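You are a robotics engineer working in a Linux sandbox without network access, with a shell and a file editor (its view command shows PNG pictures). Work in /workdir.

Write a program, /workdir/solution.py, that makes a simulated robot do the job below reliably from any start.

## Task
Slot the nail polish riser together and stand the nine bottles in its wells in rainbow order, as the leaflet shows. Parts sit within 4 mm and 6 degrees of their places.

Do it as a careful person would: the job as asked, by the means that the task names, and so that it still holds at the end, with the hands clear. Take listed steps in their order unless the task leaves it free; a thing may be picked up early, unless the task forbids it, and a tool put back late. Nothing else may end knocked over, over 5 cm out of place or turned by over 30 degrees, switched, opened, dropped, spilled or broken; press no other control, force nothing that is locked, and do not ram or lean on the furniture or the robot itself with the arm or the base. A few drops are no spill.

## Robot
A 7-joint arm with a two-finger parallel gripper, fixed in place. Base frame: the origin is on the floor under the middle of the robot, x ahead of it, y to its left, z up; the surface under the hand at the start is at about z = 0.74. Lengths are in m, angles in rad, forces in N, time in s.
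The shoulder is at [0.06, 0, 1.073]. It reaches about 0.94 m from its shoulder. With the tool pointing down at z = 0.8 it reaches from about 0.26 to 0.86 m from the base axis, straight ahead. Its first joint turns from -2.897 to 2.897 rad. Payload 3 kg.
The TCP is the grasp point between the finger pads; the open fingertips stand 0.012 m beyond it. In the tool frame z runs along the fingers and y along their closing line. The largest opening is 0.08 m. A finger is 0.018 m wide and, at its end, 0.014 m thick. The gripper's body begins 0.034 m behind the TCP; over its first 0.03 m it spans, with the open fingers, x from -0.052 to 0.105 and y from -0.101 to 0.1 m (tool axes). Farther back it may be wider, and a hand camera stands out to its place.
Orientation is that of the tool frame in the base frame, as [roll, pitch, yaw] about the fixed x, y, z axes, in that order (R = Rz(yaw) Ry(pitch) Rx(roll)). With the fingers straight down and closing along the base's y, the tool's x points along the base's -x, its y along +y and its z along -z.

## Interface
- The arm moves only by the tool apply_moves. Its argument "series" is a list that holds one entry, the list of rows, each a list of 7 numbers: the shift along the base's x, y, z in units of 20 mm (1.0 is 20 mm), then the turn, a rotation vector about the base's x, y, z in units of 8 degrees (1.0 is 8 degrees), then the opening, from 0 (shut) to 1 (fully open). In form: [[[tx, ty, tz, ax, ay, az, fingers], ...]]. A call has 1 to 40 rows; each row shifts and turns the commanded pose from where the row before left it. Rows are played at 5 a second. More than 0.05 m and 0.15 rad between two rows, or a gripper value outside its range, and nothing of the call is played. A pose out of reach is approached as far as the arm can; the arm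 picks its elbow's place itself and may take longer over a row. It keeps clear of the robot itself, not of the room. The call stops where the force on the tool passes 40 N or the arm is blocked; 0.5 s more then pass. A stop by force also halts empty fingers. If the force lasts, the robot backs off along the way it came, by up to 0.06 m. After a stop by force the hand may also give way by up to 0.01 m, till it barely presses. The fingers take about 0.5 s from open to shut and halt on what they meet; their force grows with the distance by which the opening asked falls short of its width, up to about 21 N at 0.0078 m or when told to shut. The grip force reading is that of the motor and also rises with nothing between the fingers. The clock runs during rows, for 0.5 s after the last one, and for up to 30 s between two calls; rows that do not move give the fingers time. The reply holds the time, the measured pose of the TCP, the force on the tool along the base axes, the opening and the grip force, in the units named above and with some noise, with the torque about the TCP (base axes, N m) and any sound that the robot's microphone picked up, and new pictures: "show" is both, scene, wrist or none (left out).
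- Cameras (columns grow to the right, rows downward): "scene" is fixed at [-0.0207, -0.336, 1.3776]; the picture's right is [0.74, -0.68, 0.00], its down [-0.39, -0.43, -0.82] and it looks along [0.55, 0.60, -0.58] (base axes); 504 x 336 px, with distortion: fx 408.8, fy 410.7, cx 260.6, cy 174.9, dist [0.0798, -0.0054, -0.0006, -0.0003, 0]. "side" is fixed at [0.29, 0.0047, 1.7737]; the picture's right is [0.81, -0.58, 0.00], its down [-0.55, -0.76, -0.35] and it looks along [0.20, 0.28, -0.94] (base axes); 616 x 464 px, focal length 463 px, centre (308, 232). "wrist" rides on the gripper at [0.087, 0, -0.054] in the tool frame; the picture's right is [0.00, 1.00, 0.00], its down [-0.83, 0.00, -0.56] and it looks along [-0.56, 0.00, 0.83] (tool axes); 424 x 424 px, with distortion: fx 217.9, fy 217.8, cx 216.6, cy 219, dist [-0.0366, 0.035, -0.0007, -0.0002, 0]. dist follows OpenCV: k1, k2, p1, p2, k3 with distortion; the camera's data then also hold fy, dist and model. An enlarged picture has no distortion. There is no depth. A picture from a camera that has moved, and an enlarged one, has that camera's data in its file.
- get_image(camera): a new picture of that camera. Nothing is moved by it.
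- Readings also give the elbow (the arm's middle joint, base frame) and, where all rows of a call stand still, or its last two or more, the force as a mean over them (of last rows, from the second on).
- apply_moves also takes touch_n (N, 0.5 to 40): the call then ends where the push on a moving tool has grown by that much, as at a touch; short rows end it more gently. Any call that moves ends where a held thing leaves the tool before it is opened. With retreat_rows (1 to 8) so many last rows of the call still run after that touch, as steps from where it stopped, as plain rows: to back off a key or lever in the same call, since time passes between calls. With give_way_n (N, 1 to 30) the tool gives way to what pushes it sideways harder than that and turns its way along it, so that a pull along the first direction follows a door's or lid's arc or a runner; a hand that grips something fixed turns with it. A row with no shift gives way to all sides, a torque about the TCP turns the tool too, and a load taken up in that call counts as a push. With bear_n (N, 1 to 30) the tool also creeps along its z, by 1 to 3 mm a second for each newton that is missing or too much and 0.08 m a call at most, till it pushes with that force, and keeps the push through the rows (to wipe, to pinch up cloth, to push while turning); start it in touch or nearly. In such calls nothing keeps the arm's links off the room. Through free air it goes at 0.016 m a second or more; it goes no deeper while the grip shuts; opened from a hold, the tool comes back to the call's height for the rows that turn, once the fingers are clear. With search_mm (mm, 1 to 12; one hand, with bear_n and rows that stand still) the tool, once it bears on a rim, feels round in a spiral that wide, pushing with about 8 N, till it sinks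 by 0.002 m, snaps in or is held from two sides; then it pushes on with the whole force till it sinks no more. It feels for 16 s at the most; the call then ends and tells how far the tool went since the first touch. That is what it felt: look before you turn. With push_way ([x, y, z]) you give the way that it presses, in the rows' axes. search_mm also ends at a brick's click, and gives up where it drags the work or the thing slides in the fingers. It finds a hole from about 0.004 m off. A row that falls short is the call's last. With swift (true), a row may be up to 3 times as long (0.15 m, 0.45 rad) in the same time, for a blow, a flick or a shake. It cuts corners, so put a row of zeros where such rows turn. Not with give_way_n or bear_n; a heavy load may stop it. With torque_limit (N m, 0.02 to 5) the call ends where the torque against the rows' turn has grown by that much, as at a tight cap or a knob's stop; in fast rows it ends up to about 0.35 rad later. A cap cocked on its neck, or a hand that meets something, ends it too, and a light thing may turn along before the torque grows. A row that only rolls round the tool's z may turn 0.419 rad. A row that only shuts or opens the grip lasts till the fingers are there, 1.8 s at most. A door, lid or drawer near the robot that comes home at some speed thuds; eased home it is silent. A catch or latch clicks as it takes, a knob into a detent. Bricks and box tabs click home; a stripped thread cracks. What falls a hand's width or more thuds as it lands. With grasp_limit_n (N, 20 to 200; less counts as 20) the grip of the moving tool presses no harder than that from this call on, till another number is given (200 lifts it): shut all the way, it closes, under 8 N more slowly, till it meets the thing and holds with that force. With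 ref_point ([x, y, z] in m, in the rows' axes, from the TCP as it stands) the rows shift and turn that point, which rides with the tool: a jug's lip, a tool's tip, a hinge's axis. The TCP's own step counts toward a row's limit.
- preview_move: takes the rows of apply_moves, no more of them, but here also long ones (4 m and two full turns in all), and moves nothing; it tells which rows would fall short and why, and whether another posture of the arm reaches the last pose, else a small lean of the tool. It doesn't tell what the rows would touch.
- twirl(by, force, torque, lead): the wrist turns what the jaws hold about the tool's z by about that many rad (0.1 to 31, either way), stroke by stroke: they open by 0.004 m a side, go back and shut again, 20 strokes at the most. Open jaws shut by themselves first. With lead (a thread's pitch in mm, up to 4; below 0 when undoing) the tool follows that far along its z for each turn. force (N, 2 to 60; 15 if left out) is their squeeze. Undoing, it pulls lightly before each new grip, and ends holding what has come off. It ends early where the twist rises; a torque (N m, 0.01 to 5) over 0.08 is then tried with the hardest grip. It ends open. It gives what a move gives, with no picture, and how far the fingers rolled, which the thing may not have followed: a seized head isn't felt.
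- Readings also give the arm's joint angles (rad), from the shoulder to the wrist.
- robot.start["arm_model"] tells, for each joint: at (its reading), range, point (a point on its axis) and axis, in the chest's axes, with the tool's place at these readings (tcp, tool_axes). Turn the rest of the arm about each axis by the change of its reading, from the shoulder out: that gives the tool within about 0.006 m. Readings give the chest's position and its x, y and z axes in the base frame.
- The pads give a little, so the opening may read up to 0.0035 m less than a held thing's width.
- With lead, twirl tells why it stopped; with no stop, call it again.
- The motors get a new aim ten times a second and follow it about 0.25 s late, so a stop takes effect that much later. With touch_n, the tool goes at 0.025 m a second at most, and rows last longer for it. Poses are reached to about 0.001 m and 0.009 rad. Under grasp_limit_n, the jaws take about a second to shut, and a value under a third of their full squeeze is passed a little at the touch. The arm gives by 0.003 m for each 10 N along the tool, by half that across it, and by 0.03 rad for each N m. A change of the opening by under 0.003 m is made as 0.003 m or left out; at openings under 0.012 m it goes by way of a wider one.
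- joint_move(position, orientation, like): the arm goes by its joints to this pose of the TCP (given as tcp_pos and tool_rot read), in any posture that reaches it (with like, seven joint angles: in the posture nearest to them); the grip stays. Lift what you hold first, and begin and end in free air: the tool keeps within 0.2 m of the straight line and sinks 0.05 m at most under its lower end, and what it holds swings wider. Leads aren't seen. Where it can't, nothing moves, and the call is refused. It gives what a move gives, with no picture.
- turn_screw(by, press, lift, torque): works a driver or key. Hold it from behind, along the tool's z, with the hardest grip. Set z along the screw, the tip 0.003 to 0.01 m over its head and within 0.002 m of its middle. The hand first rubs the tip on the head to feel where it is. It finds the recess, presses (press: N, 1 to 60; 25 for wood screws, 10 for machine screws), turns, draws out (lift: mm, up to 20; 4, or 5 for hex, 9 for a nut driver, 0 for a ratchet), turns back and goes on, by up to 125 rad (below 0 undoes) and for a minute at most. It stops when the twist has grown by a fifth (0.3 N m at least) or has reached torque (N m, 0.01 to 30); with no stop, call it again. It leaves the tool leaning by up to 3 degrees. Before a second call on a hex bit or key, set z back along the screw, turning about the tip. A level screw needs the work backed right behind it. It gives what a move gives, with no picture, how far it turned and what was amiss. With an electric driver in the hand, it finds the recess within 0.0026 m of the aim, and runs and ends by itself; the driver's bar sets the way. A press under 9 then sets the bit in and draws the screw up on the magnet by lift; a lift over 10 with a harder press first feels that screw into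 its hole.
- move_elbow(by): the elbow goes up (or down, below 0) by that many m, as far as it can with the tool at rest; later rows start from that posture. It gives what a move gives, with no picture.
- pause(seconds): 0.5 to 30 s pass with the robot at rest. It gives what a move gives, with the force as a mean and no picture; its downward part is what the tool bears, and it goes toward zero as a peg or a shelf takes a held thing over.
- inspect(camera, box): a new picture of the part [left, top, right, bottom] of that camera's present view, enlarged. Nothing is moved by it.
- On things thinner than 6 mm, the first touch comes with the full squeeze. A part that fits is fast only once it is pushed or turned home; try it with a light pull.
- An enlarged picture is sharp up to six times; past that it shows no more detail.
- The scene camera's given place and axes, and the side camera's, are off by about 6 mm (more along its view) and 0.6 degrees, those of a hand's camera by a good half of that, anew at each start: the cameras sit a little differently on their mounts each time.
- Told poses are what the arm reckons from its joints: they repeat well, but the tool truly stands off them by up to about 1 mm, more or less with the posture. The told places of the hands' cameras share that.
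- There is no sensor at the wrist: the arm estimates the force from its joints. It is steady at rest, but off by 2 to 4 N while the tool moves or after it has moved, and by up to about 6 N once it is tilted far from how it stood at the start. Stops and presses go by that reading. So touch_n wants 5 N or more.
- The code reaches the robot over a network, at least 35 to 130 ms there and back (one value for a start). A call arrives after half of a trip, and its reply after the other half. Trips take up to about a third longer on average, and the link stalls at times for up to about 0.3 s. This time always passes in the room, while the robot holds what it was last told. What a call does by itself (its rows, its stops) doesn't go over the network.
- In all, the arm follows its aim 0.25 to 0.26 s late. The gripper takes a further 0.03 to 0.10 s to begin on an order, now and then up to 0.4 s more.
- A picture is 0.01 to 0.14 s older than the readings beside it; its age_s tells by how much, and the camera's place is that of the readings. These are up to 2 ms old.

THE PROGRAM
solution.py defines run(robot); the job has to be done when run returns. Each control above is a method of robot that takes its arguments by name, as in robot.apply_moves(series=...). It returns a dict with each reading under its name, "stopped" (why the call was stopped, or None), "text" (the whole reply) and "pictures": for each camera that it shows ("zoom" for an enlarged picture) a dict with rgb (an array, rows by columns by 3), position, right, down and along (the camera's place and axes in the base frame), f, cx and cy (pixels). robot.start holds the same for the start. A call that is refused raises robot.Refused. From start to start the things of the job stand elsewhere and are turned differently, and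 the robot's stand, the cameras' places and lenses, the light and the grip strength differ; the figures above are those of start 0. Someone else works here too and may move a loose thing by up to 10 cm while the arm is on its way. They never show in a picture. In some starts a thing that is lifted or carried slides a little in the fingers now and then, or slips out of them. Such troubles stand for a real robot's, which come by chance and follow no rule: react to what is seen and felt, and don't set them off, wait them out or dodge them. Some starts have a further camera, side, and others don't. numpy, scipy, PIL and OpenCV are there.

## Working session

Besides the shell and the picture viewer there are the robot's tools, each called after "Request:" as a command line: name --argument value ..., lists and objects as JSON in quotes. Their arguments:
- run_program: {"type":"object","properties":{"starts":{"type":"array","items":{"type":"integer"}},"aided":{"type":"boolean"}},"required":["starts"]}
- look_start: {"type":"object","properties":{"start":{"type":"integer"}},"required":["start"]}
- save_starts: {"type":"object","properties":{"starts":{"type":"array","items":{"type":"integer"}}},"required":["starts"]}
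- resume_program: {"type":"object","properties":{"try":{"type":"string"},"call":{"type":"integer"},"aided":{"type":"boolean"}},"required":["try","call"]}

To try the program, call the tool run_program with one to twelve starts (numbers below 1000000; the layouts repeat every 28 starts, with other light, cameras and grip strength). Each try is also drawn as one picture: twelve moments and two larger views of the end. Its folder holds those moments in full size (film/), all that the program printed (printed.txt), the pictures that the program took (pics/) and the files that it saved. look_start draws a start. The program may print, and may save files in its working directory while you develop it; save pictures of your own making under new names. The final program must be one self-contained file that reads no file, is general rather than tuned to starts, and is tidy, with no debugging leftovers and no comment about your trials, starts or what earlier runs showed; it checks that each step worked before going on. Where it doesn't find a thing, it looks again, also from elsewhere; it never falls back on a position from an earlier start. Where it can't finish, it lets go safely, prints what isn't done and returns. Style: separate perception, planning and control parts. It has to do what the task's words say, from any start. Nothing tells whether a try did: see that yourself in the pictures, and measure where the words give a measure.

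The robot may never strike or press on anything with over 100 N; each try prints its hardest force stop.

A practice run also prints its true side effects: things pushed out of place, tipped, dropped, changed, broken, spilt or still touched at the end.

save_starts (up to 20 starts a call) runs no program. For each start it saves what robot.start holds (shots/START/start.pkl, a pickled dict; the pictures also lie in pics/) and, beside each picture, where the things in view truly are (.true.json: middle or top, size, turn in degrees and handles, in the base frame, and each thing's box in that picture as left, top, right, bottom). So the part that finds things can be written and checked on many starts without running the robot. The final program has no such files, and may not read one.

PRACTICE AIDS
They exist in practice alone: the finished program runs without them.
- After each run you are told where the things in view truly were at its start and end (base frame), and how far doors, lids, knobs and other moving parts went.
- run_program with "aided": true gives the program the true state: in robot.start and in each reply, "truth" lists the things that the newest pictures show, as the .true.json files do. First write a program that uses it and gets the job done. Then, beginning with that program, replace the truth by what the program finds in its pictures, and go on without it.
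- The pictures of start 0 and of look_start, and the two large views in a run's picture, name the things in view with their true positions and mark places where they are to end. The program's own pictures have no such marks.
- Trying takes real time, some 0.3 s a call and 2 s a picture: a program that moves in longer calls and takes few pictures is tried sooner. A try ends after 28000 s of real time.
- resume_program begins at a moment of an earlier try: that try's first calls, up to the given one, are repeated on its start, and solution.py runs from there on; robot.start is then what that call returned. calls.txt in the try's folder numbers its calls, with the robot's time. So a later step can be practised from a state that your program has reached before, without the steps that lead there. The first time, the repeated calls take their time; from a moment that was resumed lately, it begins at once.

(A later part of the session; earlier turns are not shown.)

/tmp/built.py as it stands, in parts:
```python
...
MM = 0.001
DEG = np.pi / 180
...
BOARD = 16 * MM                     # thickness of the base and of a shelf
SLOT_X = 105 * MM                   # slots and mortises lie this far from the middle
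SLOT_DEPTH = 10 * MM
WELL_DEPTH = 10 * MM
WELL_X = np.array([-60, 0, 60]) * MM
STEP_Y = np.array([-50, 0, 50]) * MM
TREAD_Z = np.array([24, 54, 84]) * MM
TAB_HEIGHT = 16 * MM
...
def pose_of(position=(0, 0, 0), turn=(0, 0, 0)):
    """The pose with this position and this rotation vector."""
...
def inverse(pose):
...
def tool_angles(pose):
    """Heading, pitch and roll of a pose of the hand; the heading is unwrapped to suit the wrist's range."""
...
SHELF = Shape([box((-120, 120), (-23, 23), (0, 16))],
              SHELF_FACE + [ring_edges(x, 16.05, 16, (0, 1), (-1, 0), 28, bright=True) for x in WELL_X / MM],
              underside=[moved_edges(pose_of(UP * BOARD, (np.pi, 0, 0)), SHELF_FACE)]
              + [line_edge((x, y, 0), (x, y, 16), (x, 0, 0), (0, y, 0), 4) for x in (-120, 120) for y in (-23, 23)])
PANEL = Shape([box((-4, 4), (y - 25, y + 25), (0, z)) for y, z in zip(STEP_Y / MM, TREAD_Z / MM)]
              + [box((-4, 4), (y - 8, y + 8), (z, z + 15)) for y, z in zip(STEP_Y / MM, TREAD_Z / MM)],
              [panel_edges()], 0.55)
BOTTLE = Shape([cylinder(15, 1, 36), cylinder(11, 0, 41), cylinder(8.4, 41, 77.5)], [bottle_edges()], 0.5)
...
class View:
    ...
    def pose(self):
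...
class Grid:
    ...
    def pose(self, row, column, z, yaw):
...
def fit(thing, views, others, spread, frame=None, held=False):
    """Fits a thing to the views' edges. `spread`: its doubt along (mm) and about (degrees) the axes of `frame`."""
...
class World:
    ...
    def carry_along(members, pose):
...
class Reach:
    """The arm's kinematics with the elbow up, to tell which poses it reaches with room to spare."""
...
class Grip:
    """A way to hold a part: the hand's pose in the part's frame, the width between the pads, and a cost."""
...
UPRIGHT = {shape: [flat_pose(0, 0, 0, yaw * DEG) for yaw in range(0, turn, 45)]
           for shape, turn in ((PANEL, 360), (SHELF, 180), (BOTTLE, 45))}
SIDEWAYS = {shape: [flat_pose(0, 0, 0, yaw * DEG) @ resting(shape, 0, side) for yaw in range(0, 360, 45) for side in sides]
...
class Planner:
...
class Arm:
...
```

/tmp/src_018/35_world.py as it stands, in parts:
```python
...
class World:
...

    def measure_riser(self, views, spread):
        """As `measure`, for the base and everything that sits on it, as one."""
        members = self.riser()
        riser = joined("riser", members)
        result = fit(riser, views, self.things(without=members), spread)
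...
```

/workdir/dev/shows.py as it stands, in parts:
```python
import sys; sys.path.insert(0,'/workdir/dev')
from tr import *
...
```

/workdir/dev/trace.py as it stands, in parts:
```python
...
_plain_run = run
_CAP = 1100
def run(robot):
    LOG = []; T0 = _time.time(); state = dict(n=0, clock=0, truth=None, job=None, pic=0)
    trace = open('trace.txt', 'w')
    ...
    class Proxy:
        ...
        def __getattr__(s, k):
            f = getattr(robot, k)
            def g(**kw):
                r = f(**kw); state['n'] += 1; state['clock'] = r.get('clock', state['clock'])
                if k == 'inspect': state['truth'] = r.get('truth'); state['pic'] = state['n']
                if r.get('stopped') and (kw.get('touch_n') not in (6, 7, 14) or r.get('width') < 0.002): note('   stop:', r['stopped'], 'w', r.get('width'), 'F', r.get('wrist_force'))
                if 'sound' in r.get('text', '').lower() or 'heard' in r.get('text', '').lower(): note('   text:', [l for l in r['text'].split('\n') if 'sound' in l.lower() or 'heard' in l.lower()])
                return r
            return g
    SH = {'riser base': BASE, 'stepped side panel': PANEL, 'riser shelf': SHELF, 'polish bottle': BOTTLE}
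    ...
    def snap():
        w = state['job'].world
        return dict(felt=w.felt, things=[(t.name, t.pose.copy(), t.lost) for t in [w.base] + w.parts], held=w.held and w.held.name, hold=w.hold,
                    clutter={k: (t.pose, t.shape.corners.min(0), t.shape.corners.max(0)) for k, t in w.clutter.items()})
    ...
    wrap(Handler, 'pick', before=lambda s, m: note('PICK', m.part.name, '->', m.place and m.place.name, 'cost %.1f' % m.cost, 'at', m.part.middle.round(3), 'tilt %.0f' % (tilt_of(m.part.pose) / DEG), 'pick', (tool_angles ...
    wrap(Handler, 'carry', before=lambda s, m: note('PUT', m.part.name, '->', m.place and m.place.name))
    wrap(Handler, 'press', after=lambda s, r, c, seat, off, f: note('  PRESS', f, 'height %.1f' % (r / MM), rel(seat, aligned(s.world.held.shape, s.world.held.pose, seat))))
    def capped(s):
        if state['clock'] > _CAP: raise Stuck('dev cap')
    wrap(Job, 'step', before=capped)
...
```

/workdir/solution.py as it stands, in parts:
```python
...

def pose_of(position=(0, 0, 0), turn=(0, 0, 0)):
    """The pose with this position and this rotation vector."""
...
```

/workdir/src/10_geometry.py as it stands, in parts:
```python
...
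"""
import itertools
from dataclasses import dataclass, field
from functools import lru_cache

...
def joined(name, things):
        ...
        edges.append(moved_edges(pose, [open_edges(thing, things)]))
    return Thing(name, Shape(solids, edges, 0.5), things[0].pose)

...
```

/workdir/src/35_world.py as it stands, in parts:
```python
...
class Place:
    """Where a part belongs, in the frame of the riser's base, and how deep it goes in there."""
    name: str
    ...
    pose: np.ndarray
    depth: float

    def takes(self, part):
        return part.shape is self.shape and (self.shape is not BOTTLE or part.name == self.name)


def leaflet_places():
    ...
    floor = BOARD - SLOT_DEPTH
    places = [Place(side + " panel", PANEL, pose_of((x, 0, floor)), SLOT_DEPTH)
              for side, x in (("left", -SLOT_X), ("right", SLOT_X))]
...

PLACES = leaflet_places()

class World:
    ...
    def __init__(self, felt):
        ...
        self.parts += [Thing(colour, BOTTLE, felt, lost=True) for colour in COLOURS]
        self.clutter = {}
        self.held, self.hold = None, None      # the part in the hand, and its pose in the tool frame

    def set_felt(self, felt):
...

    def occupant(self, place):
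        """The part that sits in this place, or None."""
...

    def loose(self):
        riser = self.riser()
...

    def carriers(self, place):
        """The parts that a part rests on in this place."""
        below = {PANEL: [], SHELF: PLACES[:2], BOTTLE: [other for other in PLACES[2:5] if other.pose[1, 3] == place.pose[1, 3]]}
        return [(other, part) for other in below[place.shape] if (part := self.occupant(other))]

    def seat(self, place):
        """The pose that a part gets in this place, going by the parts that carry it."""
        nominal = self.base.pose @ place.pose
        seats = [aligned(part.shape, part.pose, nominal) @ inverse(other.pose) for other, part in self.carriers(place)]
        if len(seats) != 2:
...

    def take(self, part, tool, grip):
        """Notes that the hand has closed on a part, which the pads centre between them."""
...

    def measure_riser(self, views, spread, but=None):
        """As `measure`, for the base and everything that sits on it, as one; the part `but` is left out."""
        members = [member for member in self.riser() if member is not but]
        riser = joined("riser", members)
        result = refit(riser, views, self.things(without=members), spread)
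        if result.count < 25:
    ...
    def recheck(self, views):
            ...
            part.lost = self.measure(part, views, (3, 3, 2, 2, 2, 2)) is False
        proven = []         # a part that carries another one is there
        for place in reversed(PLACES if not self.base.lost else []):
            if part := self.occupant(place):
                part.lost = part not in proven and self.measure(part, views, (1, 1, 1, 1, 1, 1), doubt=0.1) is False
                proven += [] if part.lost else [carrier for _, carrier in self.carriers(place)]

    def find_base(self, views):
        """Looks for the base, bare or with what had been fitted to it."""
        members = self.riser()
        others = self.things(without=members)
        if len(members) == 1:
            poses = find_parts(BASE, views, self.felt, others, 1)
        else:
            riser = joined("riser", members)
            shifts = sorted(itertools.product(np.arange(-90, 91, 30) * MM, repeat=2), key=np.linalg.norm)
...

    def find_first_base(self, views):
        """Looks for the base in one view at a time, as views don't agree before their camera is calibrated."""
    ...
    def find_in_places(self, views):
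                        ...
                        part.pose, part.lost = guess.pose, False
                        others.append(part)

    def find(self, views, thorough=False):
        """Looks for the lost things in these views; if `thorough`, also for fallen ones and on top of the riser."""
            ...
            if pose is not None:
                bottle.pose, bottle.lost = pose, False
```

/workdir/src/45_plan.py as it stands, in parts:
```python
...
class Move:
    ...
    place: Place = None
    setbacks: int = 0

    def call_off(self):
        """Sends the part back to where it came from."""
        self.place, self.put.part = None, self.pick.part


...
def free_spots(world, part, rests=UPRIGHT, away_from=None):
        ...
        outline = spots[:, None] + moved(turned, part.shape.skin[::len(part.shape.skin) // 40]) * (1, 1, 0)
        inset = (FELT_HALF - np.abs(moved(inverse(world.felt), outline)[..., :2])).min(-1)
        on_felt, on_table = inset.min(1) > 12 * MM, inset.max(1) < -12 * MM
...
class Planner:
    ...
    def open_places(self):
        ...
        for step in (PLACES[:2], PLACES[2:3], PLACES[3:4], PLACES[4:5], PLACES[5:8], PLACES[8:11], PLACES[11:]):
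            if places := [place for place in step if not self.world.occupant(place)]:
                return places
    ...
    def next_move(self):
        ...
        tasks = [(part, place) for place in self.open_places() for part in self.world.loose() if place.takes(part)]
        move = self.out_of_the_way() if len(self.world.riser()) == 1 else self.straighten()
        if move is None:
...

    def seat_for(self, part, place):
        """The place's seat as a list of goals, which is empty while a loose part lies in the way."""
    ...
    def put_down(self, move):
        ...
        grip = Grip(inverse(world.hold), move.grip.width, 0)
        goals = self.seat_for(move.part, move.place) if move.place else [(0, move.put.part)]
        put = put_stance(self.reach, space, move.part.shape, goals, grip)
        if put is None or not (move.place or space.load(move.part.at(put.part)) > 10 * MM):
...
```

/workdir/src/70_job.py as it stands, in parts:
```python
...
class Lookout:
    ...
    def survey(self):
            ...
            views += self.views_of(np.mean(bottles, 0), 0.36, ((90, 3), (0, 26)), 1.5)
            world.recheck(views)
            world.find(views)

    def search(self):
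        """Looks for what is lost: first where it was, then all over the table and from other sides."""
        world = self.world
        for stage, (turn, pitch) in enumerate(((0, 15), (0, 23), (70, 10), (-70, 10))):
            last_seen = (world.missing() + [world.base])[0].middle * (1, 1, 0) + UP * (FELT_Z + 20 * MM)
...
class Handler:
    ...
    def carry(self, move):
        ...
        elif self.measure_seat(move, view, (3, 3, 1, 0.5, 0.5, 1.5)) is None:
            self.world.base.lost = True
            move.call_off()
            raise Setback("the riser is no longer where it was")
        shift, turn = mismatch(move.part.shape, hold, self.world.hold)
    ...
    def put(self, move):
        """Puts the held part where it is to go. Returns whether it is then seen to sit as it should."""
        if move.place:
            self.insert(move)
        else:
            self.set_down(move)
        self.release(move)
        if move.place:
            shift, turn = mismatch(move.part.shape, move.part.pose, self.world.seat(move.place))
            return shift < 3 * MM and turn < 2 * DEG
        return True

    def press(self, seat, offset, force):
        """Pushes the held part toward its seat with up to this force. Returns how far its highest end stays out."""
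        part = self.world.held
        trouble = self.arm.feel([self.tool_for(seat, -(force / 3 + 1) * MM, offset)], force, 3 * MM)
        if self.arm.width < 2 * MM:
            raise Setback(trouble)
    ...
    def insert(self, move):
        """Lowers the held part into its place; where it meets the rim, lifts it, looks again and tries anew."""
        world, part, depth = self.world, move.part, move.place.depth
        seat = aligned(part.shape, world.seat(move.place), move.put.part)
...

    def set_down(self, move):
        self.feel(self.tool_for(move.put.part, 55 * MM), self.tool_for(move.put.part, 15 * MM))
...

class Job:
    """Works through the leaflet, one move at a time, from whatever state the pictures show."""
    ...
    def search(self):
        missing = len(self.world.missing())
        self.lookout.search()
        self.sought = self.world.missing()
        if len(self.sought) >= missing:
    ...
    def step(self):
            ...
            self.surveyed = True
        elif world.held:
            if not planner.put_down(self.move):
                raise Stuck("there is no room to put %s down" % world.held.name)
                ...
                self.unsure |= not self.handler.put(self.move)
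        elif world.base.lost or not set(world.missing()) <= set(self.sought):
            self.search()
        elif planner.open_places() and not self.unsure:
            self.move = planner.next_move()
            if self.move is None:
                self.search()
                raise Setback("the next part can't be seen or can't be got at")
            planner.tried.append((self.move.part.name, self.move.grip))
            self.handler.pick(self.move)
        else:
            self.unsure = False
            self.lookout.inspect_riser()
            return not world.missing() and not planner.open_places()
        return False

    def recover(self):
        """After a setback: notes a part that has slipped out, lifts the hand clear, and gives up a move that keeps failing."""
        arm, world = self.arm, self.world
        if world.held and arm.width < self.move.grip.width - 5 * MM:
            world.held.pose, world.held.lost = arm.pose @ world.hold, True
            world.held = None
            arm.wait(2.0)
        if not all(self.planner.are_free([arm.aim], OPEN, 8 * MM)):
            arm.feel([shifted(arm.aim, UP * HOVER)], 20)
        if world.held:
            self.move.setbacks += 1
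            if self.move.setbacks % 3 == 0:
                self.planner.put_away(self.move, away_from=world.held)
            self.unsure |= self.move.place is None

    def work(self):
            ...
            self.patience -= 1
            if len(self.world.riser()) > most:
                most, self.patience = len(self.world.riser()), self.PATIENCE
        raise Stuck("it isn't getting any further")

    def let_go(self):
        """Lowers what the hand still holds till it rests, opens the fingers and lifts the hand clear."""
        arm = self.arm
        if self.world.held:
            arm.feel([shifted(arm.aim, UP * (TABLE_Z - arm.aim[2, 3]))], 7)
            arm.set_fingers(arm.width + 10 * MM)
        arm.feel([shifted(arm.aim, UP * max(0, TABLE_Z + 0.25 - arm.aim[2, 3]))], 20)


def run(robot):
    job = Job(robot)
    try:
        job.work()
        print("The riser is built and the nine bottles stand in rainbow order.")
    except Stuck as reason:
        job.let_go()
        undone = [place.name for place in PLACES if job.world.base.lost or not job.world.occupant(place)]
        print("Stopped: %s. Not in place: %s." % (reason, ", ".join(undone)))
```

View /tmp/v/s.png

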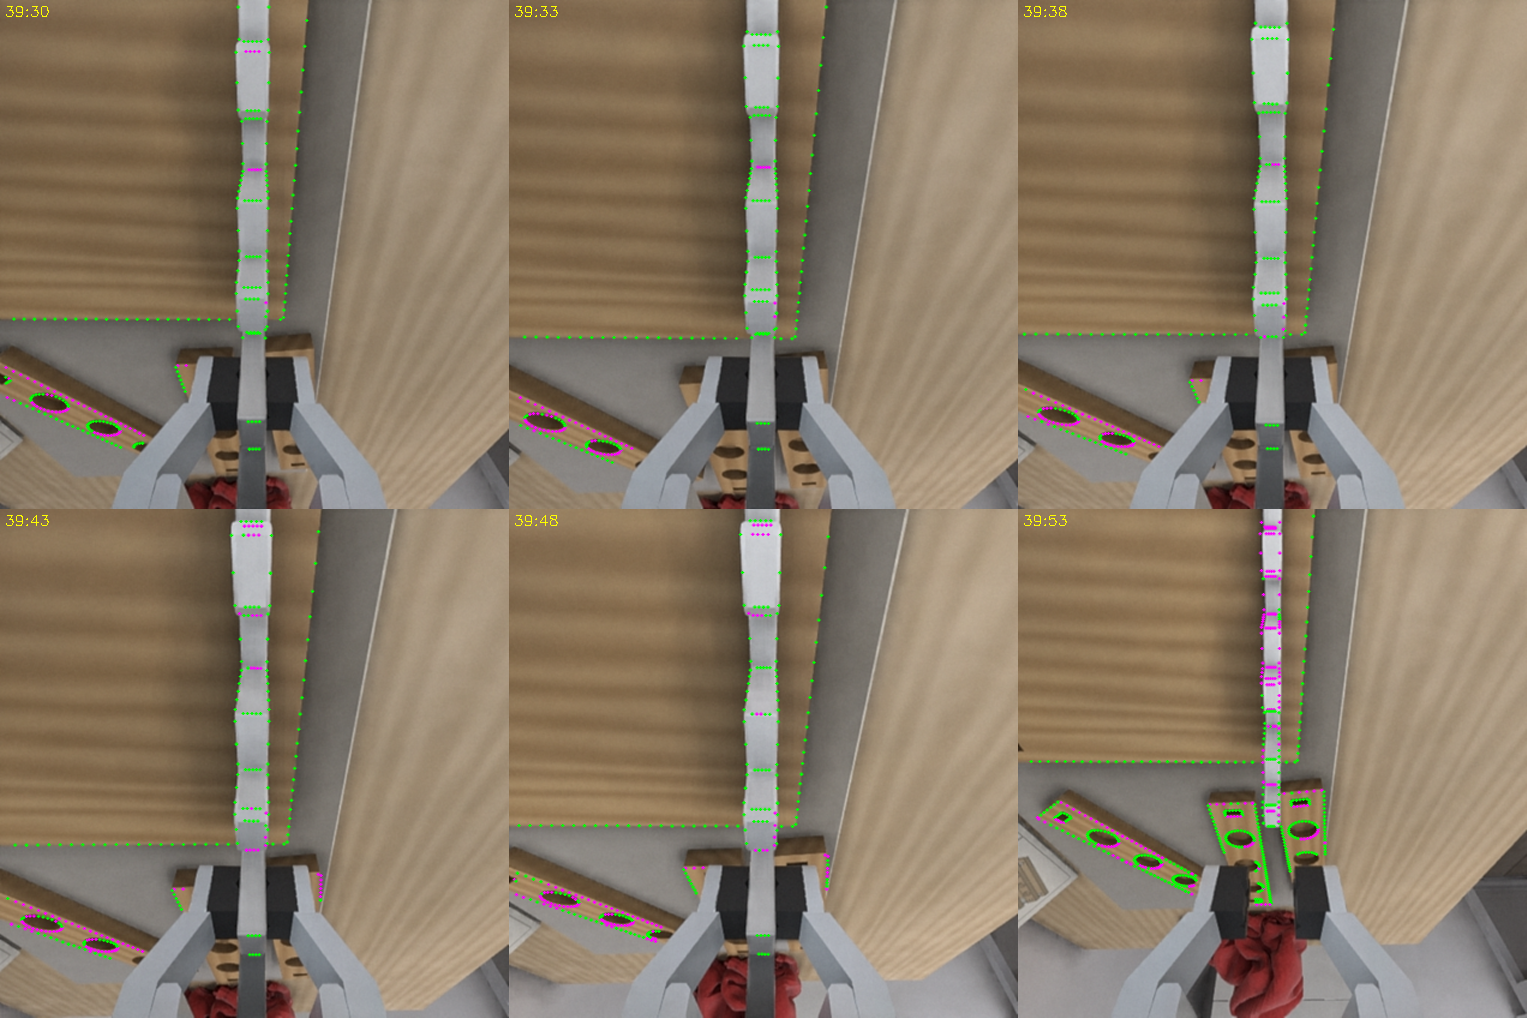

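```bash
cd /workdir && cat > /tmp/t42.py <<'E'
import sys; sys.path.insert(0,'/workdir/dev')
from tr import *
T=trace('020_start38'); W=world_of(T['by'][152]['world']); reach=Reach(T['start']); P=Planner(reach,W)
part=W.held; part.pose=T['by'][152]['tool']@W.hold
grip=Grip(inverse(W.hold),.046,0); print(tool_angles(grip.pose)/DEG, grip.pose[:3,3]/MM)
for rests in (UPRIGHT,SIDEWAYS):
    for away in (None,part):
        sp=free_spots(W,part,rests,away); print(len(sp),[ (round(c,1),p[:2,3].round(2).tolist()) for c,p in sp[:4]])
        s=put_stance(reach,P.space(),SHELF,sp,grip); print(s and (s.cost,s.part[:3,3],tool_angles(s.tool)/DEG))
E
python /tmp/t42.py; grep -h 'PUT panel.*None\|PICK panel.*None' runs/0*/trace.txt | head
```

```text
[-0.2  37.24 -0.29] [ 4.72  0.51 15.52]
10 [(np.float64(1.3), [0.4, 0.58]), (np.float64(1.7), [0.72, -0.1]), (np.float64(1.9), [0.36, -0.28]), (np.float64(2.1), [0.34, -0.18])]
None
10 [(np.float64(1.3), [0.4, 0.58]), (np.float64(1.7), [0.72, -0.1]), (np.float64(1.9), [0.36, -0.28]), (np.float64(2.1), [0.34, -0.18])]
None
36 [(np.float64(0.6), [0.73, 0.02]), (np.float64(0.6), [0.75, 0.02]), (np.float64(0.7), [0.73, 0.04]), (np.float64(0.7), [0.74, 0.03])]
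(np.float64(1.617428496938659), array([0.74, 0.02, 0.87]), array([ 44.7 , -52.76,   0.04]))
36 [(np.float64(0.6), [0.73, 0.02]), (np.float64(0.6), [0.75, 0.02]), (np.float64(0.7), [0.73, 0.04]), (np.float64(0.7), [0.74, 0.03])]
(np.float64(1.617428496938659), array([0.74, 0.02, 0.87]), array([ 44.7 , -52.76,   0.04]))
 152   246 PUT panel 1 -> None
  73   163 PUT panel 1 -> None
```

```bash
cd /workdir && cp -r src /tmp/src_020 && cat dev/ed.py && cat > /tmp/e1.py <<'E'
import sys; sys.path.insert(0,'/workdir/dev')
from ed import *
W='src/35_world.py'
sub(W,'''    def takes(self, part):
        return part.shape is self.shape and (self.shape is not BOTTLE or part.name == self.name)
''','''    rests_on: tuple = ()

    def takes(self, part):
        return part.shape is self.shape and (self.shape is not BOTTLE or part.name == self.name)
''')
sub(W,'''    depth: float

    rests_on''','''    depth: float
    rests_on''')
sub(W,'''"""Where a part belongs, in the frame of the riser's base, and how deep it goes in there."""''',
 '''"""Where a part belongs, in the frame of the riser's base, how deep it goes in, and the places it rests on."""''')
between(W,'''    places = [Place(side + " panel"''','''PLACES = leaflet_places()''','''    panels = tuple(Place(side + " panel", PANEL, pose_of((x, 0, floor)), SLOT_DEPTH)
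                   for side, x in (("left", -SLOT_X), ("right", SLOT_X)))
    shelves = [Place(level + " shelf", SHELF, pose_of((0, y, floor + z)), TAB_HEIGHT, panels)
               for level, y, z in zip(("bottom", "middle", "top"), STEP_Y, TREAD_Z)]
    bottles = [Place(colour, BOTTLE, shelf.pose @ pose_of((x, 0, BOARD - WELL_DEPTH)), WELL_DEPTH, (shelf,))
               for row, shelf in zip(RAINBOW, reversed(shelves)) for colour, x in zip(row, WELL_X)]
    return [*panels, *shelves, *bottles]


''')
E
sed -n 1,10p dev/ed.py
```

```text
def sub(p,a,b,n=1):
    p='/workdir/src/'+p if '/' not in p else p
    s=open(p).read(); assert s.count(a)>=1,(p,a); assert n!=1 or s.count(a)==1,('ambiguous',p,a); open(p,'w').write(s.replace(a,b))
def between(p,a,b,new):
    p='/workdir/src/'+p if '/' not in p else p
    s=open(p).read(); i=s.index(a); j=s.index(b,i) if b else len(s); open(p,'w').write(s[:i]+new+s[j:])
def sub(p,a,b,n=1):
    p='/workdir/src/'+p if '/' not in p else p
    s=open(p).read(); assert s.count(a)>=1,(p,a); assert n!=1 or s.count(a)==1,('ambiguous',p,a); open(p,'w').write(s.replace(a,b))
def between(p,a,b,new):
    p='/workdir/src/'+p if '/' not in p else p
    s=open(p).read(); i=s.index(a); j=s.index(b,i) if b else len(s); open(p,'w').write(s[:i]+new+s[j:])
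```

```bash
cd /workdir && cat > /tmp/e1.py <<'E'
import sys; sys.path.insert(0,'/workdir/dev')
from ed import *
W='35_world.py'
sub(W,'''    depth: float

''','''    depth: float
    rests_on: tuple = ()

''')
sub(W,'''"""Where a part belongs, in the frame of the riser's base, and how deep it goes in there."""''',
 '''"""Where a part belongs, in the frame of the riser's base, how deep it goes in, and the places that it rests on."""''')
between(W,'''    places = [Place(side + " panel"''','''PLACES = leaflet_places()''','''    panels = tuple(Place(side + " panel", PANEL, pose_of((x, 0, floor)), SLOT_DEPTH)
                   for side, x in (("left", -SLOT_X), ("right", SLOT_X)))
    shelves = [Place(level + " shelf", SHELF, pose_of((0, y, floor + z)), TAB_HEIGHT, panels)
               for level, y, z in zip(("bottom", "middle", "top"), STEP_Y, TREAD_Z)]
    bottles = [Place(colour, BOTTLE, shelf.pose @ pose_of((x, 0, BOARD - WELL_DEPTH)), WELL_DEPTH, (shelf,))
               for row, shelf in zip(RAINBOW, reversed(shelves)) for colour, x in zip(row, WELL_X)]
    return [*panels, *shelves, *bottles]


''')
sub(W,'''        self.clutter = {}
''','''        self.clutter = {}
        self.seated = {}                       # the part in each place of the riser that is filled
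''')
between(W,'''    def occupant(self, place):''','''    def loose(self):''','''    def felt_inset(self, points):
        """How far inside the felt's edge these points lie."""
        return (FELT_HALF - np.abs(moved(inverse(self.felt), points)[..., :2])).min(-1)

    def riser(self):
        """The base and the parts that sit in their places on it."""
        return [self.base, *self.seated.values()]

''')
between(W,'''    def carriers(self, place):''','''    def seat(self, place):''','''    def carriers(self, place):
        """The (place, part) pairs that a part rests on in this place."""
        return [(other, self.seated[other]) for other in place.rests_on if other in self.seated]

    def bears(self, place):
        """Whether another part rests on the one in this place."""
        return any(place in other.rests_on for other in self.seated)

''')
sub(W,'''    def take(self, part, tool, grip):''','''    def note_places(self):
        """Notes which parts sit in their places. A part that bears another one can't have left its place."""
        for place in [place for place in PLACES if not self.bears(place)]:
            self.seated.pop(place, None)
            seat = self.seat(place)
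            for part in self.things() if len(self.carriers(place)) == len(place.rests_on) else ():
                if place.takes(part) and distance(part.pose, seat) < 4.5 * MM:
                    if mismatch(part.shape, part.pose, seat)[1] < 7 * DEG:
                        self.seated[place] = part

    def take(self, part, tool, grip):''')
between(W,'''    def measure_riser(self, views, spread, but=None):''','''        riser = joined("riser", members)
        result = refit''','''    def measure_riser(self, views, spread):
        """As `measure`, for the base and everything that sits on it, as one."""
        members = self.riser()
''')
between(W,'''        proven = []  ''','''    def find_base(self, views):''','''        for place in reversed(PLACES if not self.base.lost else []):
            if place in self.seated and not self.bears(place):
                if self.measure(self.seated[place], views, (1, 1, 1, 1, 1, 1), doubt=0.1) is False:
                    self.seated.pop(place).lost = True
        self.note_places()

    def inspect(self, views):
        """As `recheck`, in views of the riser. Until a shelf ties them, its base may rock and its panels may lean."""
        for member in self.riser() if len(self.seated) <= 2 else ():
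            self.measure(member, views, (3, 3, 3, 3, 3, 3))
        self.recheck(views)

''')
sub(W,'''                        others.append(part)
''','''                        others.append(part)
                        self.note_places()
''')
sub(W,'''                bottle.pose, bottle.lost = pose, False
''','''                bottle.pose, bottle.lost = pose, False
        self.note_places()
''')
sub('10_geometry.py','return Thing(name, Shape(solids, edges, 0.5), things[0].pose)','return Thing(name, Shape(solids, edges, 0.58), things[0].pose)')

P='45_plan.py'
sub(P,'''    setbacks: int = 0

    def call_off(self):
        """Sends the part back to where it came from."""
        self.place, self.put.part = None, self.pick.part
''','''    setbacks: int = 0
''')
sub(P,'''inset = (FELT_HALF - np.abs(moved(inverse(world.felt), outline)[..., :2])).min(-1)''','inset = world.felt_inset(outline)')
sub(P,'if not self.world.occupant(place)]','if place not in self.world.seated]')
between(P,'''        move = self.out_of_the_way() if''','''    def seat_for(self''','''        move = None if self.world.seated else self.out_of_the_way()
        if move is None:
            moves = filter(None, (self.into_place(part, place, self.space(part)) for part, place in tasks))
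            move = min(moves, key=lambda move: move.cost + 30 * self.overhang(move.place), default=None)
        for part, place in tasks:
            move = move or self.regrip(part, place, self.space(part)) or self.unblock(part, place)
        return move

    def overhang(self, place):
        """How far out on the raised side this place is, where the base lies across the felt's edge and can rock."""
        base = self.world.base
        inset = self.world.felt_inset(moved(base.pose @ place.pose, place.shape.middle))
        return max(0, inset if tilt_of(base.pose) > 1.5 * DEG else -inset)

    def straightening(self):
        """A move that sets a leaning panel upright in its slot before the first shelf goes on, or None."""
        world, grip = self.world, GRIPS[PANEL][0]
        for place, panel in world.seated.items() if len(world.seated) == 2 else ():
            seat = world.seat(place)
            if mismatch(PANEL, panel.pose, seat)[1] > 2.2 * DEG and self.tried.count((panel.name, None)) < 3:
                for grip in GRIPS[PANEL]:
                    if stance := best_stance(self.reach, self.space(panel), PANEL, [(0, seat)], grip, [14 * MM]):
                        return Move(panel, grip, stance, stance, stance.cost, place)
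        return None

''')
sub(P,"        world, grip = self.world, GRIPS[PANEL][0]\n","        world = self.world\n")
sub(P,'''        goals = self.seat_for(move.part, move.place) if move.place else [(0, move.put.part)]
''','''        if move.place and (move.place not in self.open_places() or self.straightening()):
            return self.put_away(move)
        goals = self.seat_for(move.part, move.place) if move.place else [(0, move.put.part)]
''')

J='70_job.py'
sub(J,'''        world.recheck(views)


class Handler''','''        world.inspect(views)


class Handler''')
sub(J,'''            self.world.base.lost = True
            move.call_off()
''','''            self.world.base.lost = True
''')
between(J,'''        if move.place:
            shift, turn = mismatch(move.part.shape, move.part.pose''','''    def press(''','''        if move.place:
            shift, turn = mismatch(move.part.shape, move.part.pose, self.world.seat(move.place))
            return shift < 3 * MM and turn < 2 * DEG and move.part.shape is not PANEL
        return True

    def straighten(self, move):
        """Closes the fingers round a leaning panel where it ought to stand, which pushes it upright."""
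        self.arm.opening = move.put.opening
        self.lookout.travel(shifted(move.put.tool, UP * HOVER))
        self.feel(move.put.tool)
        self.arm.set_fingers(0)
        move.part.pose = move.put.part
        self.release(move)

''')
sub(J,'''"""Puts the held part where it is to go. Returns whether it is then seen to sit as it should."""''',
      '''"""Puts the held part where it is to go. Returns whether the look from above leaves no doubt about it."""''')
between(J,'''        world, part, depth = self.world, move.part, move.place.depth''','''    def set_down(self''','''        world, part, depth, hold = self.world, move.part, move.place.depth, self.world.hold
        seat = aligned(part.shape, world.seat(move.place), move.put.part)
        self.feel(self.tool_for(seat, 55 * MM), self.tool_for(seat, depth + 12 * MM))
        for offset in np.array(self.TRIALS) * MM:
            view = self.close_look(part.shape, seat)
            self.check_hold(view)
            if mismatch(part.shape, hold, world.hold)[1] > 8 * DEG:
                raise Setback("%s has swung in the fingers" % part.name)
            seat = self.measure_seat(move, view, (1, 1, 0.5, 0.2, 0.2, 0.4))
            if seat is None:
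                raise Setback("the riser isn't seen well enough")
            self.go(self.tool_for(seat, depth + 5 * MM, offset))
            height = self.press(seat, offset, 7)
            if 3 * MM < height < depth - 1.5 * MM:
                height = self.press(seat, offset, 14)
            if height < depth / 2 and mismatch(part.shape, part.pose, seat)[0] < 6 * MM:
                if height < -1.2 * MM:      # the base has rocked under the push, and is let up gently
                    self.arm.follow([shifted(self.arm.aim, -UP * height)], 1 * MM)
                part.pose = seat
                return
            self.rise(depth + 9 * MM + seat[2, 3] - part.pose[2, 3])
        raise Setback("%s won't go into its place" % part.name)

''')
between(J,'''        if move.place:
            world.measure_riser([view], (1, 1, 0.5, 0.2, 0.2, 0.4), but=part)''','''class Job:''','''        if move.place:
            world.measure_riser([view], (1, 1, 0.5, 0.2, 0.2, 0.4))
        part.lost = not world.measure(part, [view], (0.7, 0.7, 0.5, 0.5, 0.7, 0.5) if move.place else (2, 2, 2, 1, 1, 2))
        world.note_places()
        if part.lost:
            raise Setback("%s didn't stay where it was put" % part.name)


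''')
between(J,'''        elif world.held:
            if not planner.put_down''','''    def recover(self):''','''        elif world.base.lost or not set(world.missing()) <= set(self.sought):
            self.search()
        elif self.unsure or not planner.open_places():
            self.lookout.inspect_riser()
            self.unsure = False
            return not world.missing() and not planner.open_places()
        elif world.held:
            if not planner.put_down(self.move):
                raise Stuck("there is no room to put %s down" % world.held.name)
            if self.handler.carry(self.move):
                self.unsure = not self.handler.put(self.move)
        elif move := planner.straightening():
            planner.tried.append((move.part.name, None))
            self.unsure = True
            self.handler.straighten(move)
        elif move := planner.next_move():
            planner.tried.append((move.part.name, move.grip))
            self.move = move
            self.handler.pick(move)
        else:
            self.search()
            raise Setback("the next part can't be seen or can't be got at")
        return False

''')
sub(J,'''            self.move.setbacks += 1
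            if self.move.setbacks % 3 == 0:
                self.planner.put_away(self.move, away_from=world.held)
            self.unsure |= self.move.place is None
''','''            self.unsure |= self.move.place is not None
            self.move.setbacks += 1
            if self.move.setbacks % 3 == 0:
                self.planner.put_away(self.move, away_from=world.held)
''')
sub(J,'''            if len(self.world.riser()) > most:
                most, self.patience = len(self.world.riser()), self.PATIENCE''','''            if len(self.world.seated) > most:
                most, self.patience = len(self.world.seated), self.PATIENCE''')
sub(J,'or not job.world.occupant(place)]','or place not in job.world.seated]')
E
python /tmp/e1.py && grep -n 'occupant\|but=' src/*.py dev/*.py /tmp/t13.py; cat /tmp/t13.py
```

```text
dev/trace.py:55:    wrap(World, 'measure_riser', before=lambda s, *a, **k: s.base.pose, after=lambda s, r, c, v, sp, but=None: note('  riser', r, fs(), rel(c, s.base.pose), err(s.base)))
import sys; sys.path.insert(0,'/workdir/dev')
from lib import *
import json
def layout(s):
    seen=[]
    for d in glob.glob('shots/*'):
        if int(d.split('/')[1])%28!=s: continue
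        for f in glob.glob(d+'/pics/*.true.json'):
            for t in json.load(open(f))['things']:
                if not any(t['name']==u['name'] and np.linalg.norm(np.subtract(t['centre'],u['centre']))<.01 for u in seen): seen.append(t)
    return seen
def make(s):
    T=truth_things(layout(s)); st=pickle.load(open(f'shots/{s}/start.pkl','rb'))
    P=[t for t in T if t.shape is PANEL]
    if s in LOGS or len(P)<2: 
        if s in LOGS: return full_world(s)[1:]
        return None,None
    ps=[t.pose for t in P]; H=holder_under(ps); felt=H@pose_of((-.385,.083,-.008))
    W=World(felt); W.clutter['holder']=Thing('holder',HOLDER,H); W.clutter['cloth']=Thing('cloth',Shape([box((-700,-455),(-150,70),(0,70),12)]),felt)
    b=[t for t in T if t.shape is BASE][0]; W.base.pose=aligned(BASE,b.pose,flat_pose(0,0,0,yaw_of(b.pose[:3,3])-np.pi/2)); W.base.lost=False
    rng=np.random.default_rng(s)
    for sh in (PANEL,SHELF,BOTTLE):
        c=[t for t in T if t.shape is sh]; rng.shuffle(c)
        for p,t in zip([p for p in W.parts if p.shape is sh],c):
            p.pose,p.lost=t.pose,False
            if sh is BOTTLE and t.t['tilt']>80: p.pose=pose_of(t.t['centre'])@flat_pose(0,0,0,t.t['yaw']*DEG)@pose_of(turn=(np.pi/2,0,0))@pose_of((0,0,-.039))
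    return W,Reach(st)
if __name__=='__main__':
  for s in map(int,sys.argv[1:]):
    W,reach=make(s)
    if W is None: print(s,'no data'); continue
    pl=Planner(reach,W); out=[]; t0=time.time()
    for k in range(24):
        if not pl.open_places(): break
        m=pl.next_move()
        if m is None: out.append('STUCK '+str([p.name for p in pl.open_places()])); break
        m.part.pose=m.put.part; q=Rotation.from_matrix(m.grip.pose[:3,:3]); a=np.arctan2(m.grip.pose[0,2]+m.grip.pose[1,2],-m.grip.pose[2,2])/DEG
        if m.cost>2 or not m.place: out.append('%s%s %.1f(p%.0f x%.0f o%.0f %.1f/%.1f)'%('' if m.place else 'PARK ',m.part.name,m.cost,a,m.grip.pose[0,3]/MM,(m.pick.opening-m.grip.width)/MM,m.pick.cost,m.put.cost))
    print(s,'%.0fs'%(time.time()-t0),[p.name for p in W.missing()] or '',' '.join(out),flush=True)
```

```bash
cd /workdir && cat > /tmp/e2.py <<'E'
import sys; sys.path.insert(0,'/workdir/dev')
from ed import *
J='70_job.py'
between(J,'''    def let_go(self):''','''def run(robot):''','''    def let_go(self):
        """Puts down what the hand still holds, on a free spot if there is one, and lifts the hand clear."""
        arm = self.arm
        with suppress(Setback, self.robot.Refused):
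            if self.world.held and self.planner.put_away(self.move):
                self.handler.carry(self.move)
                self.handler.put(self.move)
        if self.world.held:
            arm.feel([shifted(arm.aim, UP * (TABLE_Z - arm.aim[2, 3]))], 7)
            arm.set_fingers(arm.width + 10 * MM)
        arm.feel([shifted(arm.aim, UP * max(0, TABLE_Z + 0.25 - arm.aim[2, 3]))], 20)


''')
sub('10_geometry.py','import itertools\n','import itertools\nfrom contextlib import suppress\n')
sub('/workdir/dev/trace.py',"v, sp, but=None: note('  riser'","v, sp: note('  riser'")
sub('/workdir/dev/trace.py',"held=w.held and w.held.name,","seated={p.name: t.name for p, t in w.seated.items()}, held=w.held and w.held.name,")
sub('/workdir/dev/trace.py',"    wrap(Handler, 'carry'","    wrap(Handler, 'straighten', before=lambda s, m: note('STRAIGHTEN', m.part.name, rel(m.put.part, m.part.pose)))\n    wrap(World, 'inspect', after=lambda s, r, c, v: note('INSPECTED', len(v), 'views; base tilt %.1f' % (tilt_of(s.base.pose) / DEG), err(s.base), *['| %s %s' % (p.name, rel(s.base.pose @ p.pose, aligned(t.shape, t.pose, s.base.pose @ p.pose))) for p, t in s.seated.items() if t.shape is not BOTTLE], len(s.seated)))\n    wrap(Handler, 'carry'")
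sub('/workdir/dev/tr.py',"    return W\n","    if 'seated' in sn: W.seated={p:W.by[sn['seated'][p.name]] for p in PLACES if p.name in sn['seated']}\n    else: W.note_places()\n    return W\n")
sub('/tmp/t13.py',"m.part.pose=m.put.part;","m.part.pose=m.put.part; W.note_places();")
E
python /tmp/e2.py; cat > /tmp/t43.py <<'E'
import sys; sys.path.insert(0,'/workdir/dev')
from tr import *
rng=np.random.default_rng(1)
cases=[('020_start38',(38,40)),('020_start38',(78,80)),('020_start55',(123,125)),('020_start34',(59,61)),('020_start52',(148,150)),('020_start38',(396,398)),('020_start28',(247,249)),('020_start52',(391,393))]
for run,ns in cases[int(sys.argv[1])::2]:
    T=trace(run)
    for k in range(2):
        W=world_of(T['by'][ns[0]]['world']); vs=[view(T,n,W)[0] for n in ns]
        W.inspect(vs) if ns[0]!=391 else None
        true=W.base.pose; a=rng.uniform(0,6.3); sh=rng.uniform(.03,.1)*np.array([np.cos(a),np.sin(a),0])*(ns[0]!=391)
        mem=W.riser(); W.carry_along(mem,shifted(W.base.pose,sh))
        r=W.measure_riser(vs,(4,4,1,1,1,2)); 
        rs=joined('r',mem); t=time.time()
        shifts = sorted(itertools.product(np.arange(-90, 91, 30) * MM, repeat=2), key=np.linalg.norm)
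        others=W.things(without=mem)
        fits=[fit(rs.at(shifted(rs.pose,(*s,0))),vs,others,(12,12,2,1,1,8)) for s in shifts]
        good=[f for f in fits if distance(f.pose,true)<.006]; bad=[f for f in fits if distance(f.pose,true)>.012 and f.count>100]
        print(run,ns,len(mem),'shift',(sh/MM).round(),'seen' ,r,'good',[(round(f.match,2),f.count) for f in good],'bad',[(round(f.match,2),f.count,(f.pose-true)[:3,3].round(3).tolist()) for f in sorted(bad,key=lambda f:-f.match)[:2]],'%.0fs'%(time.time()-t),flush=True)
E
nproc; (python /tmp/t43.py 0 > /tmp/o0.txt 2>&1 &) ; sleep 2; python /tmp/t43.py 1 > /tmp/o1.txt 2>&1; sleep 20; cat /tmp/o0.txt /tmp/o1.txt | sed 's/np.float[0-9]*//g'
```

```text
2
020_start38 (38, 40) 2 shift [-96.  -8.   0.] seen False good [((0.86), 692), ((0.65), 700), ((0.86), 692), ((0.86), 692), ((0.86), 692), ((0.86), 692)] bad [((0.46), 645, [0.019, 0.028, 0.001]), ((0.45), 748, [-0.018, -0.026, -0.001])] 12s
020_start38 (38, 40) 2 shift [59. 76.  0.] seen False good [((0.86), 692), ((0.86), 692), ((0.86), 692), ((0.86), 692), ((0.86), 692), ((0.86), 692), ((0.86), 692), ((0.86), 692)] bad [((0.46), 645, [0.019, 0.028, 0.001]), ((0.46), 645, [0.019, 0.028, 0.001])] 14s
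020_start55 (123, 125) 3 shift [-23.  55.   0.] seen False good [((0.75), 963), ((0.75), 963), ((0.75), 963), ((0.75), 963), ((0.75), 963), ((0.75), 963), ((0.75), 963), ((0.75), 963), ((0.75), 963), ((0.75), 963), ((0.75), 963), ((0.75), 963)] bad [((0.38), 1047, [0.022, -0.024, -0.0]), ((0.36), 1045, [0.023, -0.025, -0.0])] 14s
020_start55 (123, 125) 3 shift [ 28. -51.   0.] seen False good [((0.73), 972), ((0.75), 963), ((0.75), 963), ((0.75), 963), ((0.75), 963), ((0.75), 963), ((0.44), 971), ((0.75), 963), ((0.75), 963), ((0.75), 963), ((0.75), 963)] bad [((0.38), 1050, [0.022, -0.024, -0.0]), ((0.38), 1050, [0.022, -0.024, -0.001])] 15s
020_start52 (148, 150) 6 shift [-30. -10.   0.] seen True good [((0.8), 333), ((0.81), 333), ((0.81), 333), ((0.8), 333), ((0.8), 333), ((0.8), 333), ((0.8), 333), ((0.81), 333), ((0.8), 333), ((0.8), 333), ((0.8), 333)] bad [((0.56), 204, [-0.055, -0.017, 0.004]), ((0.56), 193, [-0.058, -0.01, 0.0])] 11s
020_start52 (148, 150) 6 shift [  2. -68.   0.] seen False good [((0.8), 333), ((0.8), 333), ((0.81), 333), ((0.81), 333), ((0.8), 333), ((0.8), 333), ((0.8), 333), ((0.8), 333), ((0.8), 333), ((0.8), 333)] bad [((0.56), 204, [-0.055, -0.017, 0.004]), ((0.56), 204, [-0.055, -0.017, 0.004])] 15s
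020_start28 (247, 249) 15 shift [-41.  74.   0.] seen False good [((0.84), 2816), ((0.84), 2816), ((0.84), 2817), ((0.84), 2817), ((0.84), 2816), ((0.84), 2817), ((0.84), 2817)] bad [((0.49), 2744, [0.06, -0.007, -0.0]), ((0.47), 2773, [-0.06, 0.007, -0.0])] 38s
020_start28 (247, 249) 15 shift [-21.  58.   0.] seen False good [((0.84), 2817), ((0.84), 2817), ((0.84), 2817), ((0.84), 2817), ((0.84), 2817), ((0.84), 2816), ((0.84), 2816), ((0.84), 2817), ((0.84), 2817)] bad [((0.49), 2746, [0.06, -0.007, -0.0]), ((0.49), 2744, [0.06, -0.007, -0.0])] 39s
020_start38 (78, 80) 3 shift [-96.  -8.   0.] seen False good [((0.79), 933), ((0.79), 933), ((0.79), 933), ((0.79), 933), ((0.79), 933), ((0.79), 933), ((0.79), 933)] bad [((0.52), 641, [-0.172, 0.121, 0.001]), ((0.52), 642, [-0.172, 0.121, 0.0])] 16s
020_start38 (78, 80) 3 shift [59. 76.  0.] seen False good [((0.79), 933), ((0.79), 933), ((0.79), 933), ((0.79), 933), ((0.79), 933), ((0.79), 933), ((0.79), 933), ((0.79), 933), ((0.79), 933), ((0.79), 933), ((0.79), 933)] bad [((0.34), 876, [0.02, 0.028, 0.0]), ((0.3), 871, [0.02, 0.028, 0.0])] 15s
020_start34 (59, 61) 3 shift [-23.  55.   0.] seen False good [((0.83), 533), ((0.83), 534), ((0.83), 533), ((0.83), 533), ((0.83), 533), ((0.83), 533), ((0.83), 533), ((0.83), 533), ((0.83), 533), ((0.83), 533), ((0.83), 533), ((0.83), 533)] bad [((0.52), 520, [-0.033, 0.0, -0.001]), ((0.48), 494, [-0.033, 0.0, -0.0])] 13s
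020_start34 (59, 61) 3 shift [ 28. -51.   0.] seen False good [((0.83), 533), ((0.83), 533), ((0.83), 533), ((0.83), 533), ((0.83), 533), ((0.83), 533), ((0.83), 533), ((0.83), 533), ((0.83), 533), ((0.83), 533), ((0.83), 533), ((0.83), 533)] bad [((0.5), 534, [0.014, 0.0, -0.001]), ((0.49), 522, [-0.032, -0.0, 0.0])] 11s
020_start38 (396, 398) 15 shift [-30. -10.   0.] seen False good [((0.86), 2805), ((0.86), 2805), ((0.86), 2804), ((0.86), 2804), ((0.86), 2804), ((0.86), 2804), ((0.86), 2804), ((0.86), 2804), ((0.86), 2804), ((0.86), 2804), ((0.86), 2804)] bad [((0.51), 2759, [0.049, -0.034, 0.0]), ((0.51), 2761, [0.049, -0.034, 0.0])] 41s
020_start38 (396, 398) 15 shift [  2. -68.   0.] seen False good [((0.86), 2804), ((0.86), 2803), ((0.86), 2804), ((0.86), 2804), ((0.86), 2804), ((0.86), 2804), ((0.86), 2804), ((0.86), 2803), ((0.86), 2802), ((0.86), 2804)] bad [((0.51), 2755, [0.049, -0.034, 0.0]), ((0.51), 2757, [0.049, -0.034, 0.0])] 41s
020_start52 (391, 393) 5 shift [-0.  0.  0.] seen False good [] bad [((0.71), 999, [0.034, 0.007, 0.001]), ((0.71), 1002, [0.034, 0.007, 0.001])] 19s
020_start52 (391, 393) 5 shift [-0.  0.  0.] seen False good [] bad [((0.71), 999, [0.034, 0.007, 0.001]), ((0.71), 1002, [0.034, 0.007, 0.001])] 17s
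```

```bash
cd /workdir && cat > /tmp/e3.py <<'E'
import sys; sys.path.insert(0,'/workdir/dev')
from ed import *
W='35_world.py'
between(W,'''    def find_base(self, views):''','''    def find_first_base(''','''    def find_base(self, views):
        """Looks for the bare base anywhere; or, with what was fitted to it, round about where it was."""
        members = self.riser()
        others = self.things(without=members)
        if not self.seated:
            poses = [aligned(BASE, pose, flat_pose(0, 0, 0, yaw_of(pose[:3, 3]) - np.pi / 2))
                     for pose in find_parts(BASE, views, self.felt, others, 1)]
        else:
            risers = [joined("riser", members[:count]) for count in {len(members), min(len(members), 6)}]
            fits = [fit(riser.at(shifted(riser.pose, (*shift, 0))), views[-2:], others, (14, 14, 2, 1, 1, 8))
                    for riser in risers for shift in itertools.product(np.arange(-90, 91, 45) * MM, repeat=2)]
            fits = [result for result in fits if result.match > 0.6 and result.count > 100]
            poses = [max(fits, key=lambda result: result.match).pose] if fits else []
        for pose in poses:
            self.carry_along(members, pose)
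            self.base.lost = False

''')
sub(W,'''        """The base and the parts that sit in their places on it."""
        return [self.base, *self.seated.values()]''','''        """The base and the parts that sit in their places on it, in the leaflet's order."""
        return [self.base] + [self.seated[place] for place in PLACES if place in self.seated]''')
sub(W,'''            risers = [joined("riser", members[:count]) for count in {len(members), min(len(members), 6)}]
''','''            empty = [member for member in members if member.shape is not BOTTLE]
            risers = [joined("riser", things) for things in {tuple(members), tuple(empty)}]
''')
sub('70_job.py','''        missing = len(self.world.missing())
        self.lookout.search()''','''        missing = len(self.world.missing())
        self.unsure |= self.world.base.lost
        self.lookout.search()''')
T='/workdir/dev/trace.py'
sub(T,"_CAP = 1100\n","_CAP = 1100\n_FAULTS = {}\n")
sub(T,'''            def g(**kw):
                r = f(**kw);''','''            def g(**kw):
                if k == 'apply_moves' and state.get('drop') is not None:
                    rows = kw['series'][0][:state.pop('drop')]; w = state['job'].arm.width
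                    note('INJECT drop after', len(rows), 'rows'); state['n'] += 1
                    f(series=[rows + [[0] * 6 + [(w + .012) / .08]] * 3]); r = f(series=[[[0] * 7] * 3]); state['n'] += 1
                    r['stopped'] = 'injected: the held thing left the tool'; return r
                r = f(**kw);''')
sub(T,"    def capped(s):\n","""    faults = list(_FAULTS.get(tuple(np.round(robot.start['pictures']['scene']['position'], 4)), [])); counts = {}
    def inject(s, m):
        kind = 'bottle' if m.part.shape is BOTTLE else m.part.name[:5]
        counts[kind] = counts.get(kind, 0) + 1
        for ft in faults:
            if ft[1:3] == (kind, counts[kind]):
                if ft[0] == 'drop': state['drop'] = ft[3]
                if ft[0] == 'shift':
                    w = s.world; note('INJECT shift', ft[3]); w.carry_along(w.riser(), shifted(w.base.pose, (*ft[3], 0)))
    wrap(Handler, 'pick', after=lambda s, r, c, m: inject(s, m))
    def capped(s):
        if any(ft[0] == 'end' and len(s.world.seated) >= ft[1] and not s.world.missing() for ft in faults): raise Stuck('dev end')
""")
E
python /tmp/e3.py; cat > dev/faults.py <<'E'
import sys,pickle,numpy as np
spec=eval(open(sys.argv[1]).read())
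d={tuple(float(x) for x in np.round(pickle.load(open('/workdir/shots/%d/start.pkl'%s,'rb'))['pictures']['scene']['position'],4)):f for s,f in spec.items()}
assert len(d)==len(spec)
s=open('/workdir/solution.py').read(); assert '_FAULTS = {}' in s
open('/workdir/solution.py','w').write(s.replace('_FAULTS = {}','_FAULTS = %r'%d))
E
dev/build.sh; (python /tmp/t13.py 0 3 4 8 10 11 13 14 > /tmp/o0.txt 2>&1 &); python /tmp/t13.py 17 18 19 22 23 24 27 1 > /tmp/o1.txt 2>&1; sleep 30; cat /tmp/o0.txt /tmp/o1.txt
```

```text
0 28s  teal 2.3(p22 x0 o16 1.0/0.6) pink 2.3(p22 x0 o16 1.0/0.6)
3 26s  shelf 2 2.4(p12 x-40 o16 1.1/0.2)
4 103s  shelf 2 3.1(p24 x-40 o16 0.5/1.0) PARK teal 0.9(p0 x0 o16 0.0/0.9) PARK yellow 4.0(p90 x0 o16 0.1/1.0) yellow 2.8(p42 x-3 o16 0.8/1.0)
8 54s  PARK pink 2.1(p-10 x0 o16 0.9/0.8) blue 4.9(p66 x-3 o5 1.9/1.9)
10 30s  purple 2.1(p0 x0 o16 0.8/1.4)
11 26s  shelf 1 6.7(p-32 x30 o16 1.2/0.5)
17 22s  green 2.2(p22 x0 o16 1.0/0.5) pink 4.3(p-66 x3 o16 1.9/1.3)
18 23s  shelf 2 4.1(p-36 x40 o16 1.3/0.8)
19 30s  shelf 1 4.8(p-24 x60 o16 1.9/0.4) teal 2.2(p10 x0 o16 1.5/0.4)
22 67s  red 2.2(p-22 x0 o16 1.1/0.4) black 2.2(p-22 x0 o16 0.4/1.1) PARK purple 4.0(p90 x0 o16 0.4/0.7) purple 3.5(p-66 x3 o16 1.0/1.5)
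23 25s  shelf 1 4.9(p-36 x60 o16 1.3/0.6)
24 36s  panel 1 2.6(p0 x0 o8 0.6/2.0) green 2.0(p0 x0 o16 0.0/2.0) purple 2.7(p-35 x3 o16 0.6/1.1)
27 25s  
1 31s  
```

```bash
cd /workdir && cat > /tmp/t44.py <<'E'
import sys; sys.path.insert(0,'/workdir/dev')
from tr import *
T=trace('020_start55'); ns=(123,125)
W=world_of(T['by'][125]['world']); vs=[view(T,n,W)[0] for n in ns]; W.inspect(vs)
P=Planner(Reach(T['start']),W); print({p.name:t.name for p,t in W.seated.items()})
m=P.straightening(); print(m.part.name,m.cost,m.put.opening,tool_angles(m.put.tool)/DEG, [P.overhang(p) for p in PLACES[:2]])
E
python /tmp/t44.py; cat > /tmp/f21.py <<'E'
{24: [], 27: [('end',6)], 10: [('end',6)], 19: [('end',6)],
 0: [('drop','panel',1,0),('end',2)], 1: [('drop','panel',1,3),('end',2)], 2: [('drop','panel',1,7),('end',2)],
 5: [('drop','panel',2,3),('end',2)], 6: [('drop','panel',2,8),('end',2)],
 7: [('drop','shelf',1,3),('drop','shelf',3,6),('end',5)], 9: [('drop','shelf',1,9),('drop','shelf',3,5),('end',5)],
 12: [('shift','panel',1,(.05,.03)),('shift','shelf',1,(-.03,.06)),('shift','bottle',2,(.02,-.07)),('end',8)]}
E
dev/build.sh && python dev/faults.py /tmp/f21.py && grep -c '_FAULTS = {(' solution.py
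```

```text
{'left panel': 'panel 1', 'right panel': 'panel 2'}
panel 1 0.3875662275968676 0.036000000000000004 [133.06  -0.25  -3.73] [0, np.float64(0.10279894749466542)]
1
```

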